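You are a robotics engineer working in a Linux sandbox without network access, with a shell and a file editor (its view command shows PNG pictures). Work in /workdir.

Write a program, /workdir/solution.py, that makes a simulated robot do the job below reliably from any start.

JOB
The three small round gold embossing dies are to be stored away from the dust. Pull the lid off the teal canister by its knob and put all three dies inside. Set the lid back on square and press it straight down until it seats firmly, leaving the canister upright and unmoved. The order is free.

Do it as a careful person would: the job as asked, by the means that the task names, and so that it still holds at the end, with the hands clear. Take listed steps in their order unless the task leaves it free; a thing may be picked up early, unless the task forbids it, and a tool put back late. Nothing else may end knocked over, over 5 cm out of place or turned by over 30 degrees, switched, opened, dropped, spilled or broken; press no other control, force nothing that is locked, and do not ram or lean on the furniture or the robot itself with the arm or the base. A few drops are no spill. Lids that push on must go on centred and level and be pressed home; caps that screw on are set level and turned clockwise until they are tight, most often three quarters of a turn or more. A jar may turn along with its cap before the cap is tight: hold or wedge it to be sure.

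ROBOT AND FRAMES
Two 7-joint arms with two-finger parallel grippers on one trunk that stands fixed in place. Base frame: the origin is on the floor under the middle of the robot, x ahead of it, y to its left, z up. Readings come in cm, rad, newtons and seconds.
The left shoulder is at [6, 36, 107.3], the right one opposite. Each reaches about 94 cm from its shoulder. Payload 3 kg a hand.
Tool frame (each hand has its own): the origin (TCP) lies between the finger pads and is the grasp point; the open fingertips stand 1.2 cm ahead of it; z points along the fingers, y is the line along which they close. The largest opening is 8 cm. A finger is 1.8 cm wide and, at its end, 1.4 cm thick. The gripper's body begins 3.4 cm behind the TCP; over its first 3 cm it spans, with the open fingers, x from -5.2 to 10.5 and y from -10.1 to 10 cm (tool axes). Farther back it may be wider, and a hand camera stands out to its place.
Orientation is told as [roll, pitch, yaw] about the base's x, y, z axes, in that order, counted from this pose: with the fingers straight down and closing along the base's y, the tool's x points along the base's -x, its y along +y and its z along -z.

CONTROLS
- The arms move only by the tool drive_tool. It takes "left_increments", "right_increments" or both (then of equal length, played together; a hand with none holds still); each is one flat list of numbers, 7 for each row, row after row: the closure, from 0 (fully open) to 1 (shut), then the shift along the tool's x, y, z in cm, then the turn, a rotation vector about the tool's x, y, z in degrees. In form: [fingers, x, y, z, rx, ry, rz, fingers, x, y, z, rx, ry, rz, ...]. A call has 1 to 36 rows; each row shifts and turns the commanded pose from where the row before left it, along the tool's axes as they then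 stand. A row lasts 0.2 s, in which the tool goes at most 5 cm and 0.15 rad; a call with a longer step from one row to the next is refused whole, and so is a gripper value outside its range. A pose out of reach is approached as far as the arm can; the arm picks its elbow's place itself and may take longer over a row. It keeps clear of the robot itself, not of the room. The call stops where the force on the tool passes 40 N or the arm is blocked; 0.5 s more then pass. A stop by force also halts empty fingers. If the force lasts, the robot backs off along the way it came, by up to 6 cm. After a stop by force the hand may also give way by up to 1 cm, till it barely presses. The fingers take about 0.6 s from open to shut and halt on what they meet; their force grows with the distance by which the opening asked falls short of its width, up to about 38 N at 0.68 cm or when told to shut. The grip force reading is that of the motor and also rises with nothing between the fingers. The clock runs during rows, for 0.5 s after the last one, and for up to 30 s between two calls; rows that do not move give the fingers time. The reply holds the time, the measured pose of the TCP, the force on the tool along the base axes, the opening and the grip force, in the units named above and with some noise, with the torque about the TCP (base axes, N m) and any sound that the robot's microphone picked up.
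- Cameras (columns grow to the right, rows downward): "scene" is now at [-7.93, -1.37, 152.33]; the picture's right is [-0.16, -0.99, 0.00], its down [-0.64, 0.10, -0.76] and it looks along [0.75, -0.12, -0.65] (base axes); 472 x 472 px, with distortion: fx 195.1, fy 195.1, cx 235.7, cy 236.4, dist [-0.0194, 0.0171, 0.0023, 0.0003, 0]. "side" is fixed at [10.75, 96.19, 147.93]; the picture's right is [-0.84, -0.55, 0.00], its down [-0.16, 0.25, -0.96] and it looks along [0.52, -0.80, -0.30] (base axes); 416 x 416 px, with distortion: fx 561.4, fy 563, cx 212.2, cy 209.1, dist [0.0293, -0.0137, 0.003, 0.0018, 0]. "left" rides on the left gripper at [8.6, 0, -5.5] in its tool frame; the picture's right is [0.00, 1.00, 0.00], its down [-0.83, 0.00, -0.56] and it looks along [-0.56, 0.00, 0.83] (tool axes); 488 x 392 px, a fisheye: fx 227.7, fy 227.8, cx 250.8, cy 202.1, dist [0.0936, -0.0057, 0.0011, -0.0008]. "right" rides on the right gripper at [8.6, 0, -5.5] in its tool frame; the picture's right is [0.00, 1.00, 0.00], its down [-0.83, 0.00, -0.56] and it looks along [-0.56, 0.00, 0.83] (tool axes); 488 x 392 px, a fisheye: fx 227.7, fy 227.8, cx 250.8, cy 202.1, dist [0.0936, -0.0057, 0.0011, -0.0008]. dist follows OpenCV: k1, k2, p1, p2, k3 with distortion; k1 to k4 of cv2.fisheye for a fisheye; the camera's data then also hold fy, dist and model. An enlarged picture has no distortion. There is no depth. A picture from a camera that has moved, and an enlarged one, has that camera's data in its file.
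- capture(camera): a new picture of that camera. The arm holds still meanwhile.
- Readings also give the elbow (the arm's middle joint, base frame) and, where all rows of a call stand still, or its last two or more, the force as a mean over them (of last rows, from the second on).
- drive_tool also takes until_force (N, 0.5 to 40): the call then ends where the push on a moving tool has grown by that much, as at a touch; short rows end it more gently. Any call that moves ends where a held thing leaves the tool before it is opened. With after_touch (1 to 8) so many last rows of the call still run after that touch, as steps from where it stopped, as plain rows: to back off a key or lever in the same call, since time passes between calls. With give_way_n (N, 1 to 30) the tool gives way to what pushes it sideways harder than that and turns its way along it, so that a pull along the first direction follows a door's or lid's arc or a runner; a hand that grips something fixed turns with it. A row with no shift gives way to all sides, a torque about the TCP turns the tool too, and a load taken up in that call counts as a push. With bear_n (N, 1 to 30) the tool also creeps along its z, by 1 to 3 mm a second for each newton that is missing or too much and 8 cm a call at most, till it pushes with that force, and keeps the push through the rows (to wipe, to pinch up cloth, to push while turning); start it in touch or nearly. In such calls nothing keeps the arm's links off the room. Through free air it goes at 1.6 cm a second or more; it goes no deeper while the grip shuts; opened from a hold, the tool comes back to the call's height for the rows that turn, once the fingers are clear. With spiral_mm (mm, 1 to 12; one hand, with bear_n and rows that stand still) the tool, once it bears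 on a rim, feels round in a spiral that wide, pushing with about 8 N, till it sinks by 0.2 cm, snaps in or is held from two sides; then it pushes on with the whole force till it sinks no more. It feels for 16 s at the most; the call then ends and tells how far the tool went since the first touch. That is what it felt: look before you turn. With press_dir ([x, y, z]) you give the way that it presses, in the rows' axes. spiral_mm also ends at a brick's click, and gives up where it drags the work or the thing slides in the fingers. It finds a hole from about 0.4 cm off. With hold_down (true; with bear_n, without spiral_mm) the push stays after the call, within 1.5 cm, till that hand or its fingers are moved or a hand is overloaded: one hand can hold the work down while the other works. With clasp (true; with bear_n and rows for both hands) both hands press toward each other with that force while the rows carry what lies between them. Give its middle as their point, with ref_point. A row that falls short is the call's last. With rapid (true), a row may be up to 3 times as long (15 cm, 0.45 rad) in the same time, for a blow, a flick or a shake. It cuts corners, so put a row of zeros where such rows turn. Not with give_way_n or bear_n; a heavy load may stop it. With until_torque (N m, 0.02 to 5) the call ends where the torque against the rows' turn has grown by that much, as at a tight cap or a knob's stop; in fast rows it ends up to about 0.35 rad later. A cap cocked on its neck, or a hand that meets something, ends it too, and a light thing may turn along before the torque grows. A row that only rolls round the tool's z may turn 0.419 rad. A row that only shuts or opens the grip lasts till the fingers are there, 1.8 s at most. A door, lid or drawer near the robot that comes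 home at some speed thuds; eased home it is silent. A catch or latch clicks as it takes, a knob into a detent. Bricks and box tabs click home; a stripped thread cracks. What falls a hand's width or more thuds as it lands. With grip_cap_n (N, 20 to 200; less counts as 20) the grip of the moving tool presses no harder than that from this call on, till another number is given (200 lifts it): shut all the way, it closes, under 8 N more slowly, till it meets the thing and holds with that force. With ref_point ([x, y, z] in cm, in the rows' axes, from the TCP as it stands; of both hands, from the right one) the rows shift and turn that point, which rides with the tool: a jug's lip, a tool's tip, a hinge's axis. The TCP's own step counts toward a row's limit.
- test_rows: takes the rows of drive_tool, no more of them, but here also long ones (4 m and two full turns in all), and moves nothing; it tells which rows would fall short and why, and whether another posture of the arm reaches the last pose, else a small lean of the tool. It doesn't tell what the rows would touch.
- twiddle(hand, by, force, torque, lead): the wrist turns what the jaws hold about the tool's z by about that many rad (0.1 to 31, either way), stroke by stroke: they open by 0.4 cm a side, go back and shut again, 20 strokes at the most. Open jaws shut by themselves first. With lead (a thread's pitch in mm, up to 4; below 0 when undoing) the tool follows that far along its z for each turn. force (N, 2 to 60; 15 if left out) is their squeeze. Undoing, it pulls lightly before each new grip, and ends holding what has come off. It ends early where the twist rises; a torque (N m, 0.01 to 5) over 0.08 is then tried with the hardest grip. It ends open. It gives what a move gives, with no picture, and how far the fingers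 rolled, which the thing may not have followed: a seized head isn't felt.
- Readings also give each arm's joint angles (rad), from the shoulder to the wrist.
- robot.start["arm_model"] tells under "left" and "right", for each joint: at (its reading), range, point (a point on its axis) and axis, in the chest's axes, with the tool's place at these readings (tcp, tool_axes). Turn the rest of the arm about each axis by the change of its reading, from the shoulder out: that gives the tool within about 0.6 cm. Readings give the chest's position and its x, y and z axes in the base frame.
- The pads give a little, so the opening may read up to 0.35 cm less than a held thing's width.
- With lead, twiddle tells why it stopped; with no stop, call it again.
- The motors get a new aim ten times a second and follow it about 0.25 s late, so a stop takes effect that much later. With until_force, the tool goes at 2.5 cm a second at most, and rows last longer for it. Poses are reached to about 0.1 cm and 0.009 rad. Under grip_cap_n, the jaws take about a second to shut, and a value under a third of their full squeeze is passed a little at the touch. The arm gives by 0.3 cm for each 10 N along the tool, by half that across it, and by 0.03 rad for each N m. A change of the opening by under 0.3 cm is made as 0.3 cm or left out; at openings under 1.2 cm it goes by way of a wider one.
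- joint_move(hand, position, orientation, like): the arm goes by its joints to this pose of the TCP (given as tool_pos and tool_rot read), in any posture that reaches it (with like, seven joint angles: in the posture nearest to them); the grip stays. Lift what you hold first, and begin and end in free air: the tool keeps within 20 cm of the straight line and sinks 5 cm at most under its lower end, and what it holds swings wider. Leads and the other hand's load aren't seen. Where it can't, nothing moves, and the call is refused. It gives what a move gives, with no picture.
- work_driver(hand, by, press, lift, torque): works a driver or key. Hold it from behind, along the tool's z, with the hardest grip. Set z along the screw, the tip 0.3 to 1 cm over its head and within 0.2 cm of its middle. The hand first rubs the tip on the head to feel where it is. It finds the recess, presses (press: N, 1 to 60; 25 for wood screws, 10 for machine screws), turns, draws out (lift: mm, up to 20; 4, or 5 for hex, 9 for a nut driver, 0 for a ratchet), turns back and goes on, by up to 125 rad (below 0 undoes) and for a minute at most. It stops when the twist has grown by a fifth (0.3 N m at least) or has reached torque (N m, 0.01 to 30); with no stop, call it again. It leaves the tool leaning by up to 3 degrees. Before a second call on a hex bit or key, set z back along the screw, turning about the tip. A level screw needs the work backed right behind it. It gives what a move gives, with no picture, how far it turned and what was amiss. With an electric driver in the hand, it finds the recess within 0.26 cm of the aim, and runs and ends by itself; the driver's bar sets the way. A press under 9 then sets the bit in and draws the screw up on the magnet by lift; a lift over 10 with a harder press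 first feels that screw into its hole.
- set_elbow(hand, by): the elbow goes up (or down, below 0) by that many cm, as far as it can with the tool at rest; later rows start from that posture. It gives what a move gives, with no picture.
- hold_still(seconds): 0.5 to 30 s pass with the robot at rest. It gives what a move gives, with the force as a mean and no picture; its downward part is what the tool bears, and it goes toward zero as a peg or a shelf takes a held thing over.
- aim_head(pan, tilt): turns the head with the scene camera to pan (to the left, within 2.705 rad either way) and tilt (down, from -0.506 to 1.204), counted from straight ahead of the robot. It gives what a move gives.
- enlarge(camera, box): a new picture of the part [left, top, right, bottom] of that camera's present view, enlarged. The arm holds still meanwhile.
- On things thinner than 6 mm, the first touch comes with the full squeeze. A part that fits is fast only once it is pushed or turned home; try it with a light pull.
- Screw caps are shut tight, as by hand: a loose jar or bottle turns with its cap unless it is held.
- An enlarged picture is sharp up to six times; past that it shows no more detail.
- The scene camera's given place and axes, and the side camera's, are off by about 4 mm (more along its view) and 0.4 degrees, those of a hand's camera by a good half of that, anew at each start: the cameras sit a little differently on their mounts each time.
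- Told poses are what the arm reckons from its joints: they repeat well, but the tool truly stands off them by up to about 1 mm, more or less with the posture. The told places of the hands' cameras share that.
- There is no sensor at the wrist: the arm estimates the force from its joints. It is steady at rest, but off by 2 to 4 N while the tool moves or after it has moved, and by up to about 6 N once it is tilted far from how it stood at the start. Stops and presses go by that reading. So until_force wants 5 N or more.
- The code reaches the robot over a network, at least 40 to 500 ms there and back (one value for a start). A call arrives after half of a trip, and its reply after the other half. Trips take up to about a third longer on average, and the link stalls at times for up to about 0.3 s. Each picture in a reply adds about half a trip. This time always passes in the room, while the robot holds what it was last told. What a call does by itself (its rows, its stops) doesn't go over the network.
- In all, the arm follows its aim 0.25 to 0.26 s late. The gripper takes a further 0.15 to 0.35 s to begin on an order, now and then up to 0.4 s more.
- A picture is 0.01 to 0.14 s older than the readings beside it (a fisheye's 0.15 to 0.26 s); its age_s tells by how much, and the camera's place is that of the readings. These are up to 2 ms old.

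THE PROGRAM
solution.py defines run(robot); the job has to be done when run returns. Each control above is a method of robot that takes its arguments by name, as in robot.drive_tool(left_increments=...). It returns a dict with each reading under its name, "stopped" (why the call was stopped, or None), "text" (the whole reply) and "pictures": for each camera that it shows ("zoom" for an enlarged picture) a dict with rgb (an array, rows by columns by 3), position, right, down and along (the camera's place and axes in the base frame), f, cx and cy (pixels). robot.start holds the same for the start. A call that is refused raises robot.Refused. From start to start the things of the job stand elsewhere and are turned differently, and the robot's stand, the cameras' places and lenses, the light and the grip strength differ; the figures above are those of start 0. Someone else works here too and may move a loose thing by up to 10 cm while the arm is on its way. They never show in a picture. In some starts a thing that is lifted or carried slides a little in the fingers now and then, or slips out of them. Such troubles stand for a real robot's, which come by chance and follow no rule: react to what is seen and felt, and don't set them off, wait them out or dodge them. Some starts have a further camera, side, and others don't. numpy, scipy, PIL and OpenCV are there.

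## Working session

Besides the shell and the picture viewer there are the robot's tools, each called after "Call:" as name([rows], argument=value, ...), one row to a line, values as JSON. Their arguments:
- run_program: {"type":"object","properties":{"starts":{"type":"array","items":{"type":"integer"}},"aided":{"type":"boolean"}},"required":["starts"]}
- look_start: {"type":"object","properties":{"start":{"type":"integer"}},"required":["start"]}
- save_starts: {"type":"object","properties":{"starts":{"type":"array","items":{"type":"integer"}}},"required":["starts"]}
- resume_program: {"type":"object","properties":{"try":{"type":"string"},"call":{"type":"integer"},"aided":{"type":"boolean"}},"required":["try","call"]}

Start 0 reads:
t: 0.0
left_tool_pos: [52.21, 24.34, 132.89]
left_tool_rot: [0.0, -0.002, -0.003]
left_wrist_force: [0.0, 0.0, 0.0]
left_wrist_torque: [0.0, 0.0, 0.0]
left_grip_width: 8.01
left_finger_force: 0.1
left_joint angles: [0.134, -0.195, 0.096, 1.621, 0.019, 1.714, 0.229]
left_elbow: [7.79, 34.99, 139.9]
right_tool_pos: [54.98, -23.27, 132.27]
right_tool_rot: [0.0, 0.0, 0.0]
right_wrist_force: [0.0, 0.0, 0.0]
right_wrist_torque: [0.0, 0.0, 0.0]
right_grip_width: 8.01
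right_finger_force: 0.1
right_joint angles: [0.145, -0.105, 0.101, 1.539, 0.01, 1.707, 0.246]
right_elbow: [10.69, -34.5, 139.59]
chest position: [-0.01, 0.0, 107.28]
chest axes: [[1.0, -0.0004, 0.0], [0.0004, 1.0, 0.0], [0.0, 0.0, 1.0]]
head pan, tilt: [-0.161, 0.702]
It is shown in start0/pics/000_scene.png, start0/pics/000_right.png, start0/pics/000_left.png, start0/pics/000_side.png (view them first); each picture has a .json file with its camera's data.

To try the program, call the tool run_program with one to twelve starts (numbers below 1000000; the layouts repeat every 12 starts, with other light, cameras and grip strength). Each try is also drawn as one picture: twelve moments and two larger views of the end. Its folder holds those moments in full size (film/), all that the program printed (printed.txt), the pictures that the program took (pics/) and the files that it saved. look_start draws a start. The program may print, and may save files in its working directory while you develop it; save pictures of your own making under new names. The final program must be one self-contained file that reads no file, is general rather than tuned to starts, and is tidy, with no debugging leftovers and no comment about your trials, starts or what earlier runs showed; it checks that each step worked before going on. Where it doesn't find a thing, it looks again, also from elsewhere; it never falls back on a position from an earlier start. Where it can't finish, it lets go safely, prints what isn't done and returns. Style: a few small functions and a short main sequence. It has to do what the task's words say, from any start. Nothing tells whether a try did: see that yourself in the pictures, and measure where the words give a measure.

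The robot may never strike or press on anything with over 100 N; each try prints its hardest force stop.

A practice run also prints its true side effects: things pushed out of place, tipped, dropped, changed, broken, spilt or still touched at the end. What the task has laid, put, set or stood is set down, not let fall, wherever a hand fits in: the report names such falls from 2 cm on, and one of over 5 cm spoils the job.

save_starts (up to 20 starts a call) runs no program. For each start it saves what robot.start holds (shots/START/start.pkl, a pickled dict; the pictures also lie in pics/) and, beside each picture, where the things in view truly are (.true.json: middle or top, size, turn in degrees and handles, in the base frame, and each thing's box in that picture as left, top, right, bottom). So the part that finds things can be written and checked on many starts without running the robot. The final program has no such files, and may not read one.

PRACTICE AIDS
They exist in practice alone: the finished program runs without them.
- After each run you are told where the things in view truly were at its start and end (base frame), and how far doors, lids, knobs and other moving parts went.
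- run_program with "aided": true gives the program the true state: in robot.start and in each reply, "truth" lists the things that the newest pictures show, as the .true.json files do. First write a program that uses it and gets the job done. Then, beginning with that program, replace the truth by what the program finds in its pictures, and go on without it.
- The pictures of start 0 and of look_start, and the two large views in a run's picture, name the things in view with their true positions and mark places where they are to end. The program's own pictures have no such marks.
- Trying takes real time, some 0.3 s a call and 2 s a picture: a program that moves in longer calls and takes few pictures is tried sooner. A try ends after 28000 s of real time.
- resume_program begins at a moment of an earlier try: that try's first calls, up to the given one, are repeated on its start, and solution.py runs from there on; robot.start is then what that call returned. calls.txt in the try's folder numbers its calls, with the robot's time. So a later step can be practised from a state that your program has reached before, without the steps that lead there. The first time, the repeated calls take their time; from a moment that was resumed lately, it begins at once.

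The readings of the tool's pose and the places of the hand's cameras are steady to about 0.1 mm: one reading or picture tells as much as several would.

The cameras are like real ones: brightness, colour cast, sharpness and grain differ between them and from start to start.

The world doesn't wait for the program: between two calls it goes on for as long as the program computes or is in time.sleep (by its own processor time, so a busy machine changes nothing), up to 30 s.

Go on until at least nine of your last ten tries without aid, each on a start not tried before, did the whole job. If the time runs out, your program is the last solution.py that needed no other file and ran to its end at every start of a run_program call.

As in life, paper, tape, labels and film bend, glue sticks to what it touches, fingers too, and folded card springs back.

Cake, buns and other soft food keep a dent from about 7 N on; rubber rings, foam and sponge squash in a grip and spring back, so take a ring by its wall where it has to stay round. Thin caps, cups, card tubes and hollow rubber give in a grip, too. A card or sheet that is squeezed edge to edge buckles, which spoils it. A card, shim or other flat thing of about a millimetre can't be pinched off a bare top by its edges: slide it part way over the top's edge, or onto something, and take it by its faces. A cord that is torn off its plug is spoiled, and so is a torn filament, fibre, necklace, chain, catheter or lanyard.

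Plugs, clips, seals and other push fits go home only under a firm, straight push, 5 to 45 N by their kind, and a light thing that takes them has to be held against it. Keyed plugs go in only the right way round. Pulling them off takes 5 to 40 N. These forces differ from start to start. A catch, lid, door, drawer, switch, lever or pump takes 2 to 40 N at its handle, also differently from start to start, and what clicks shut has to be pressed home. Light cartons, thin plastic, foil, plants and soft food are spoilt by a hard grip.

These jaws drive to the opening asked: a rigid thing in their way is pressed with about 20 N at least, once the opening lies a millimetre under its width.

```bash
cd /workdir; ls -laR . | head -50; for f in start0/pics/*.json; do echo $f; cat $f; echo; done; nproc; free -g; python3 -c "import cv2, scipy, numpy; print(cv2.__version__, scipy.__version__, numpy.__version__)"; pip list 2>/dev/null
```

```text
.:
total 16
drwxr-xr-x  4 agent agent 4096 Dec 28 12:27 .
drwxr-xr-x 22 root  root  4096 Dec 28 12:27 ..
drwxr-xr-x  2 agent agent 4096 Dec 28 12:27 pics
drwxr-xr-x  3 agent agent 4096 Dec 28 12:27 start0

./pics:
total 8
drwxr-xr-x 2 agent agent 4096 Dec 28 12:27 .
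drwxr-xr-x 4 agent agent 4096 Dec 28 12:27 ..

./start0:
total 12
drwxr-xr-x 3 agent agent 4096 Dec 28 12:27 .
drwxr-xr-x 4 agent agent 4096 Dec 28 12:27 ..
drwxr-xr-x 2 agent agent 4096 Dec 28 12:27 pics

./start0/pics:
total 1120
drwxr-xr-x 2 agent agent   4096 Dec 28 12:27 .
drwxr-xr-x 3 agent agent   4096 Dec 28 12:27 ..
-rw-r--r-- 1 agent agent    272 Jan  1  1970 000_left.json
-rw-r--r-- 1 agent agent 235420 Jan  1  1970 000_left.png
-rw-r--r-- 1 agent agent    272 Jan  1  1970 000_right.json
-rw-r--r-- 1 agent agent 239884 Jan  1  1970 000_right.png
-rw-r--r-- 1 agent agent    275 Jan  1  1970 000_scene.json
-rw-r--r-- 1 agent agent 353504 Jan  1  1970 000_scene.png
-rw-r--r-- 1 agent agent    273 Jan  1  1970 000_side.json
-rw-r--r-- 1 agent agent 282843 Jan  1  1970 000_side.png
start0/pics/000_left.json
{"position": [43.71, 24.33, 138.29], "right": [0.0018, 1.0, -0.0003], "down": [0.8264, -0.0014, 0.5631], "along": [0.5631, -0.0013, -0.8264], "f": 227.7, "cx": 250.8, "cy": 202.1, "fy": 227.8, "dist": [0.0936, -0.0057, 0.0011, -0.0008], "model": "fisheye", "age_s": 0.229}
start0/pics/000_right.json
{"position": [46.48, -23.27, 137.75], "right": [0.0001, 1.0, -0.0003], "down": [0.8269, 0.0001, 0.5625], "along": [0.5625, -0.0004, -0.8269], "f": 227.7, "cx": 250.8, "cy": 202.1, "fy": 227.8, "dist": [0.0936, -0.0057, 0.0011, -0.0008], "model": "fisheye", "age_s": 0.232}
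start0/pics/000_scene.json
{"position": [-7.93, -1.37, 152.33], "right": [-0.1603, -0.9871, 0.0], "down": [-0.6368, 0.1034, -0.7641], "along": [0.7542, -0.1225, -0.6451], "f": 195.1, "cx": 235.7, "cy": 236.4, "fy": 195.1, "dist": [-0.0194, 0.0171, 0.0023, 0.0003, 0], "model": "radial", "age_s": 0.099}
start0/pics/000_side.json
{"position": [10.75, 96.19, 147.93], "right": [-0.8365, -0.5479, 0.0], "down": [-0.1622, 0.2476, -0.9552], "along": [0.5233, -0.7991, -0.296], "f": 561.4, "cx": 212.2, "cy": 209.1, "fy": 563.0, "dist": [0.0293, -0.0137, 0.003, 0.0018, 0], "model": "radial", "age_s": 0.102}
2
               total        used        free      shared  buff/cache   available
Mem:               3           0           3           0           0           3
Swap:              0           0           0
4.12.0 1.16.1 2.3.5
```

View /workdir/start0/pics/000_scene.png

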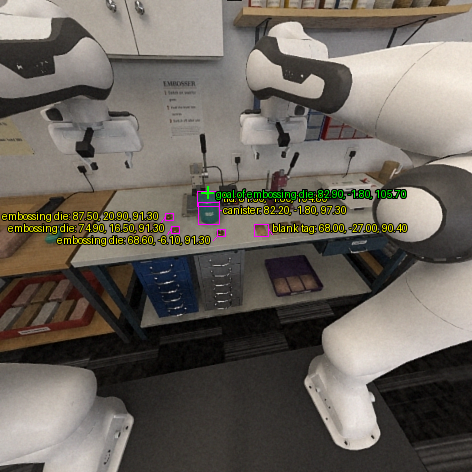

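View /workdir/start0/pics/000_right.png

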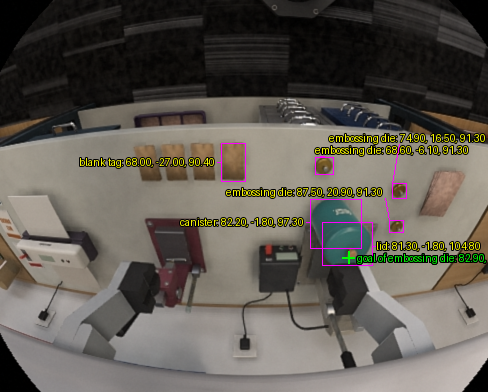

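View /workdir/start0/pics/000_left.png

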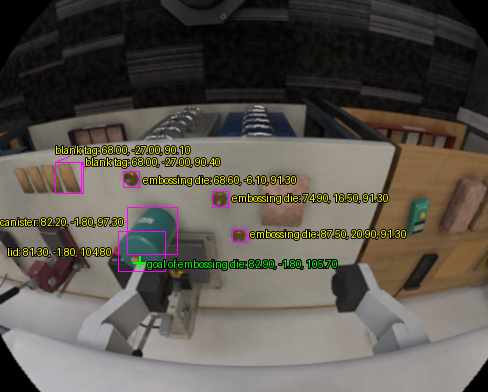

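View /workdir/start0/pics/000_side.png

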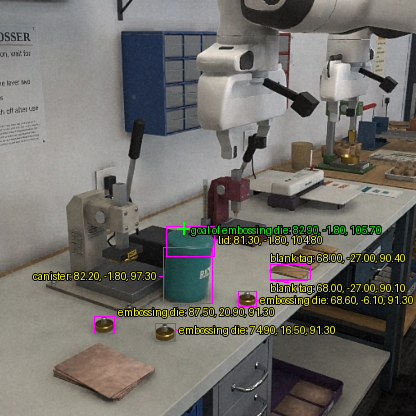

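Call:
save_starts(starts=[0,1,2,3,4,5,6,7,8,9,10,11,12,13,14,15,16,17,18,19])

```text
shots/0: start.pkl, pics/000_scene.true.json, pics/000_right.true.json, pics/000_left.true.json, pics/000_side.true.json
shots/1: start.pkl, pics/000_scene.true.json, pics/000_right.true.json, pics/000_left.true.json, pics/000_side.true.json
shots/2: start.pkl, pics/000_scene.true.json, pics/000_right.true.json, pics/000_left.true.json, pics/000_side.true.json
shots/3: start.pkl, pics/000_scene.true.json, pics/000_right.true.json, pics/000_left.true.json, pics/000_side.true.json
shots/4: start.pkl, pics/000_scene.true.json, pics/000_right.true.json, pics/000_left.true.json, pics/000_side.true.json
shots/5: start.pkl, pics/000_scene.true.json, pics/000_right.true.json, pics/000_left.true.json, pics/000_side.true.json
shots/6: start.pkl, pics/000_scene.true.json, pics/000_right.true.json, pics/000_left.true.json, pics/000_side.true.json
shots/7: start.pkl, pics/000_scene.true.json, pics/000_right.true.json, pics/000_left.true.json, pics/000_side.true.json
shots/8: start.pkl, pics/000_scene.true.json, pics/000_right.true.json, pics/000_left.true.json, pics/000_side.true.json
shots/9: start.pkl, pics/000_scene.true.json, pics/000_right.true.json, pics/000_left.true.json, pics/000_side.true.json
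shots/10: start.pkl, pics/000_scene.true.json, pics/000_right.true.json, pics/000_left.true.json, pics/000_side.true.json
shots/11: start.pkl, pics/000_scene.true.json, pics/000_right.true.json, pics/000_left.true.json, pics/000_side.true.json
shots/12: start.pkl, pics/000_scene.true.json, pics/000_right.true.json, pics/000_left.true.json, pics/000_side.true.json
shots/13: start.pkl, pics/000_scene.true.json, pics/000_right.true.json, pics/000_left.true.json, pics/000_side.true.json
shots/14: start.pkl, pics/000_scene.true.json, pics/000_right.true.json, pics/000_left.true.json, pics/000_side.true.json
shots/15: start.pkl, pics/000_scene.true.json, pics/000_right.true.json, pics/000_left.true.json, pics/000_side.true.json
shots/16: start.pkl, pics/000_scene.true.json, pics/000_right.true.json, pics/000_left.true.json, pics/000_side.true.json
shots/17: start.pkl, pics/000_scene.true.json, pics/000_right.true.json, pics/000_left.true.json, pics/000_side.true.json
shots/18: start.pkl, pics/000_scene.true.json, pics/000_right.true.json, pics/000_left.true.json, pics/000_side.true.json
shots/19: start.pkl, pics/000_scene.true.json, pics/000_right.true.json, pics/000_left.true.json, pics/000_side.true.json
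```

```bash
cd /workdir; ls shots/0 shots/0/pics; cat shots/0/pics/000_scene.true.json; echo; cat shots/0/pics/000_left.true.json; echo; python3 -c "
import pickle
d=pickle.load(open('shots/0/start.pkl','rb'))
for k,v in d.items():
    if k=='pictures':
        for c,p in v.items(): print(c,{a:(b if a!='rgb' else b.shape) for a,b in p.items()})
    else: print(k,repr(v))
"
```

```text
shots/0:
pics
start.pkl

shots/0/pics:
000_left.json
000_left.png
000_left.true.json
000_right.json
000_right.png
000_right.true.json
000_scene.json
000_scene.png
000_scene.true.json
000_side.json
000_side.png
000_side.true.json
{"time_s": 0.0, "things": [{"name": "canister", "centre": [82.2, -1.8, 97.3], "size": [10.6, 10.6, 13.5], "yaw": -90.0, "tilt": 7, "foot_top_z": [90.0, 104.6], "box": [198, 202, 219, 224]}, {"name": "embossing die", "centre": [87.5, 20.9, 91.3], "size": [4.0, 4.0, 2.6], "yaw": -124.0, "tilt": 0, "foot_top_z": [90.0, 92.6], "box": [165, 213, 173, 220]}, {"name": "embossing die", "centre": [68.6, -6.1, 91.3], "size": [4.0, 4.0, 2.6], "yaw": 124.0, "tilt": 0, "foot_top_z": [90.0, 92.6], "box": [217, 229, 225, 236]}, {"name": "embossing die", "centre": [74.9, 16.5, 91.3], "size": [4.0, 4.0, 2.6], "yaw": 125.0, "tilt": 0, "foot_top_z": [90.0, 92.6], "box": [171, 226, 179, 233]}, {"name": "lid", "centre": [81.3, -1.8, 104.8], "size": [11.2, 11.2, 4.4], "yaw": -90.0, "tilt": 7, "foot_top_z": [101.9, 107.6], "handles": [[81.1, -1.8, 106.5]], "box": [197, 191, 219, 206]}, {"name": "blank tag", "centre": [68.0, -27.0, 90.4], "size": [5.0, 9.0, 0.2], "yaw": -92.0, "tilt": 0, "foot_top_z": [90.2, 90.5], "box": [254, 224, 268, 236]}, {"name": "blank tag", "centre": [68.0, -27.0, 90.1], "size": [5.0, 9.0, 0.2], "yaw": -87.0, "tilt": 0, "foot_top_z": [90.0, 90.2]}]}
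{"time_s": 0.0, "things": [{"name": "canister", "centre": [82.2, -1.8, 97.3], "size": [10.6, 10.6, 13.5], "yaw": -90.0, "tilt": 7, "foot_top_z": [90.0, 104.6], "box": [127, 207, 177, 254]}, {"name": "embossing die", "centre": [87.5, 20.9, 91.3], "size": [4.0, 4.0, 2.6], "yaw": -124.0, "tilt": 0, "foot_top_z": [90.0, 92.6], "box": [232, 229, 246, 242]}, {"name": "embossing die", "centre": [68.6, -6.1, 91.3], "size": [4.0, 4.0, 2.6], "yaw": 124.0, "tilt": 0, "foot_top_z": [90.0, 92.6], "box": [123, 171, 139, 187]}, {"name": "embossing die", "centre": [74.9, 16.5, 91.3], "size": [4.0, 4.0, 2.6], "yaw": 125.0, "tilt": 0, "foot_top_z": [90.0, 92.6], "box": [212, 191, 228, 207]}, {"name": "lid", "centre": [81.3, -1.8, 104.8], "size": [11.2, 11.2, 4.4], "yaw": -90.0, "tilt": 7, "foot_top_z": [101.9, 107.6], "handles": [[81.1, -1.8, 106.5]], "box": [118, 231, 165, 271]}, {"name": "blank tag", "centre": [68.0, -27.0, 90.4], "size": [5.0, 9.0, 0.2], "yaw": -92.0, "tilt": 0, "foot_top_z": [90.2, 90.5], "box": [55, 162, 81, 193]}, {"name": "blank tag", "centre": [68.0, -27.0, 90.1], "size": [5.0, 9.0, 0.2], "yaw": -87.0, "tilt": 0, "foot_top_z": [90.0, 90.2], "box": [55, 162, 83, 193]}]}
stopped None
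text 't: 0.0\nleft_tool_pos: [52.21, 24.34, 132.89]\nleft_tool_rot: [0.0, -0.002, -0.003]\nleft_wrist_force: [0.0, 0.0, 0.0]\nleft_wrist_torque: [0.0, 0.0, 0.0]\nleft_grip_width: 8.01\nleft_finger_force: 0.1\nleft_joint angles: [0.134, -0.195, 0.096, 1.621, 0.019, 1.714, 0.229]\nleft_elbow: [7.79, 34.99, 139.9]\nright_tool_pos: [54.98, -23.27, 132.27]\nright_tool_rot: [0.0, 0.0, 0.0]\nright_wrist_force: [0.0, 0.0, 0.0]\nright_wrist_torque: [0.0, 0.0, 0.0]\nright_grip_width: 8.01\nright_finger_force: 0.1\nright_joint angles: [0.145, -0.105, 0.101, 1.539, 0.01, 1.707, 0.246]\nright_elbow: [10.69, -34.5, 139.59]\nchest position: [-0.01, 0.0, 107.28]\nchest axes: [[1.0, -0.0004, 0.0], [0.0004, 1.0, 0.0], [0.0, 0.0, 1.0]]\nhead pan, tilt: [-0.161, 0.702]'
t 0.0
left_tool_pos [52.21, 24.34, 132.89]
left_tool_rot [0.0, -0.002, -0.003]
left_wrist_force [0.0, 0.0, 0.0]
left_wrist_torque [0.0, 0.0, 0.0]
left_grip_width 8.01
left_finger_force 0.1
left_joint angles [0.134, -0.195, 0.096, 1.621, 0.019, 1.714, 0.229]
left_elbow [7.79, 34.99, 139.9]
right_tool_pos [54.98, -23.27, 132.27]
right_tool_rot [0.0, 0.0, 0.0]
right_wrist_force [0.0, 0.0, 0.0]
right_wrist_torque [0.0, 0.0, 0.0]
right_grip_width 8.01
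right_finger_force 0.1
right_joint angles [0.145, -0.105, 0.101, 1.539, 0.01, 1.707, 0.246]
right_elbow [10.69, -34.5, 139.59]
chest position [-0.01, 0.0, 107.28]
chest axes [[1.0, -0.0004, 0.0], [0.0004, 1.0, 0.0], [0.0, 0.0, 1.0]]
head pan, tilt [-0.161, 0.702]
scene {'position': array([ -7.93,  -1.37, 152.33]), 'right': array([-0.1603, -0.9871,  0.    ]), 'down': array([-0.6368,  0.1034, -0.7641]), 'along': array([ 0.7542, -0.1225, -0.6451]), 'f': 195.1, 'cx': 235.7, 'cy': 236.4, 'fy': 195.1, 'dist': array([-0.0194,  0.0171,  0.0023,  0.0003,  0.    ]), 'model': 'radial', 'age_s': 0.099, 'rgb': (472, 472, 3)}
right {'position': array([ 46.48, -23.27, 137.75]), 'right': array([ 1.e-04,  1.e+00, -3.e-04]), 'down': array([8.269e-01, 1.000e-04, 5.625e-01]), 'along': array([ 5.625e-01, -4.000e-04, -8.269e-01]), 'f': 227.7, 'cx': 250.8, 'cy': 202.1, 'fy': 227.8, 'dist': array([ 0.0936, -0.0057,  0.0011, -0.0008]), 'model': 'fisheye', 'age_s': 0.232, 'rgb': (392, 488, 3)}
left {'position': array([ 43.71,  24.33, 138.29]), 'right': array([ 1.8e-03,  1.0e+00, -3.0e-04]), 'down': array([ 0.8264, -0.0014,  0.5631]), 'along': array([ 0.5631, -0.0013, -0.8264]), 'f': 227.7, 'cx': 250.8, 'cy': 202.1, 'fy': 227.8, 'dist': array([ 0.0936, -0.0057,  0.0011, -0.0008]), 'model': 'fisheye', 'age_s': 0.229, 'rgb': (392, 488, 3)}
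side {'position': array([ 10.75,  96.19, 147.93]), 'right': array([-0.8365, -0.5479,  0.    ]), 'down': array([-0.1622,  0.2476, -0.9552]), 'along': array([ 0.5233, -0.7991, -0.296 ]), 'f': 561.4, 'cx': 212.2, 'cy': 209.1, 'fy': 563.0, 'dist': array([ 0.0293, -0.0137,  0.003 ,  0.0018,  0.    ]), 'model': 'radial', 'age_s': 0.102, 'rgb': (416, 416, 3)}
arm_model {'left': {'at': [0.13387, -0.1953, 0.09617, 1.62071, 0.01885, 1.71444, 0.22864], 'range': [[-2.86234, 2.86234], [-1.72788, 1.72788], [-2.86234, 2.86234], [0.10472, 3.03687], [-2.86234, 2.86234], [-0.57596, 3.12414], [-3.64774, 2.07694]], 'point': [[6.0, 36.0, 0.0], [6.0, 36.0, 0.0], [-0.08, 36.82, 31.0], [7.8, 34.96, 32.59], [43.6, 26.38, 46.29], [43.6, 26.38, 46.29], [52.18, 24.37, 35.59]], 'axis': [[0.0, 0.0, -1.0], [0.1334, 0.9911, 0.0], [0.1923, -0.0259, -0.981], [0.2261, 0.9739, 0.0186], [-0.9633, 0.2264, -0.144], [0.2288, 0.9735, 0.0], [-0.0009, 0.0002, 1.0]], 'slides': [False, False, False, False, False, False, False], 'tcp': [52.19, 24.37, 25.59], 'tool_axes': [[-1.0, 0.0022, -0.0009], [0.0022, 1.0, -0.0002], [0.0009, -0.0002, -1.0]]}, 'right': {'at': [0.14434, -0.10524, 0.10123, 1.53938, 0.01065, 1.70711, 0.24696], 'range': [[-2.86234, 2.86234], [-1.72788, 1.72788], [-2.86234, 2.86234], [0.10472, 3.03687], [-2.86234, 2.86234], [-0.57596, 3.12414], [-3.64774, 2.07694]], 'point': [[6.0, -36.0, 0.0], [6.0, -36.0, 0.0], [2.71, -36.48, 31.42], [10.67, -34.48, 32.29], [46.46, -25.39, 45.67], [46.46, -25.39, 45.67], [54.99, -23.24, 34.97]], 'axis': [[0.0, 0.0, 1.0], [-0.1438, 0.9896, 0.0], [-0.104, -0.0151, 0.9945], [-0.2425, 0.9701, -0.0106], [0.9608, 0.2417, 0.1358], [-0.244, 0.9698, 0.0], [-0.0001, 0.0, -1.0]], 'slides': [False, False, False, False, False, False, False], 'tcp': [54.99, -23.24, 24.97], 'tool_axes':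 [[-1.0, 0.0004, 0.0001], [0.0004, 1.0, 0.0], [-0.0001, 0.0, -1.0]]}}
```

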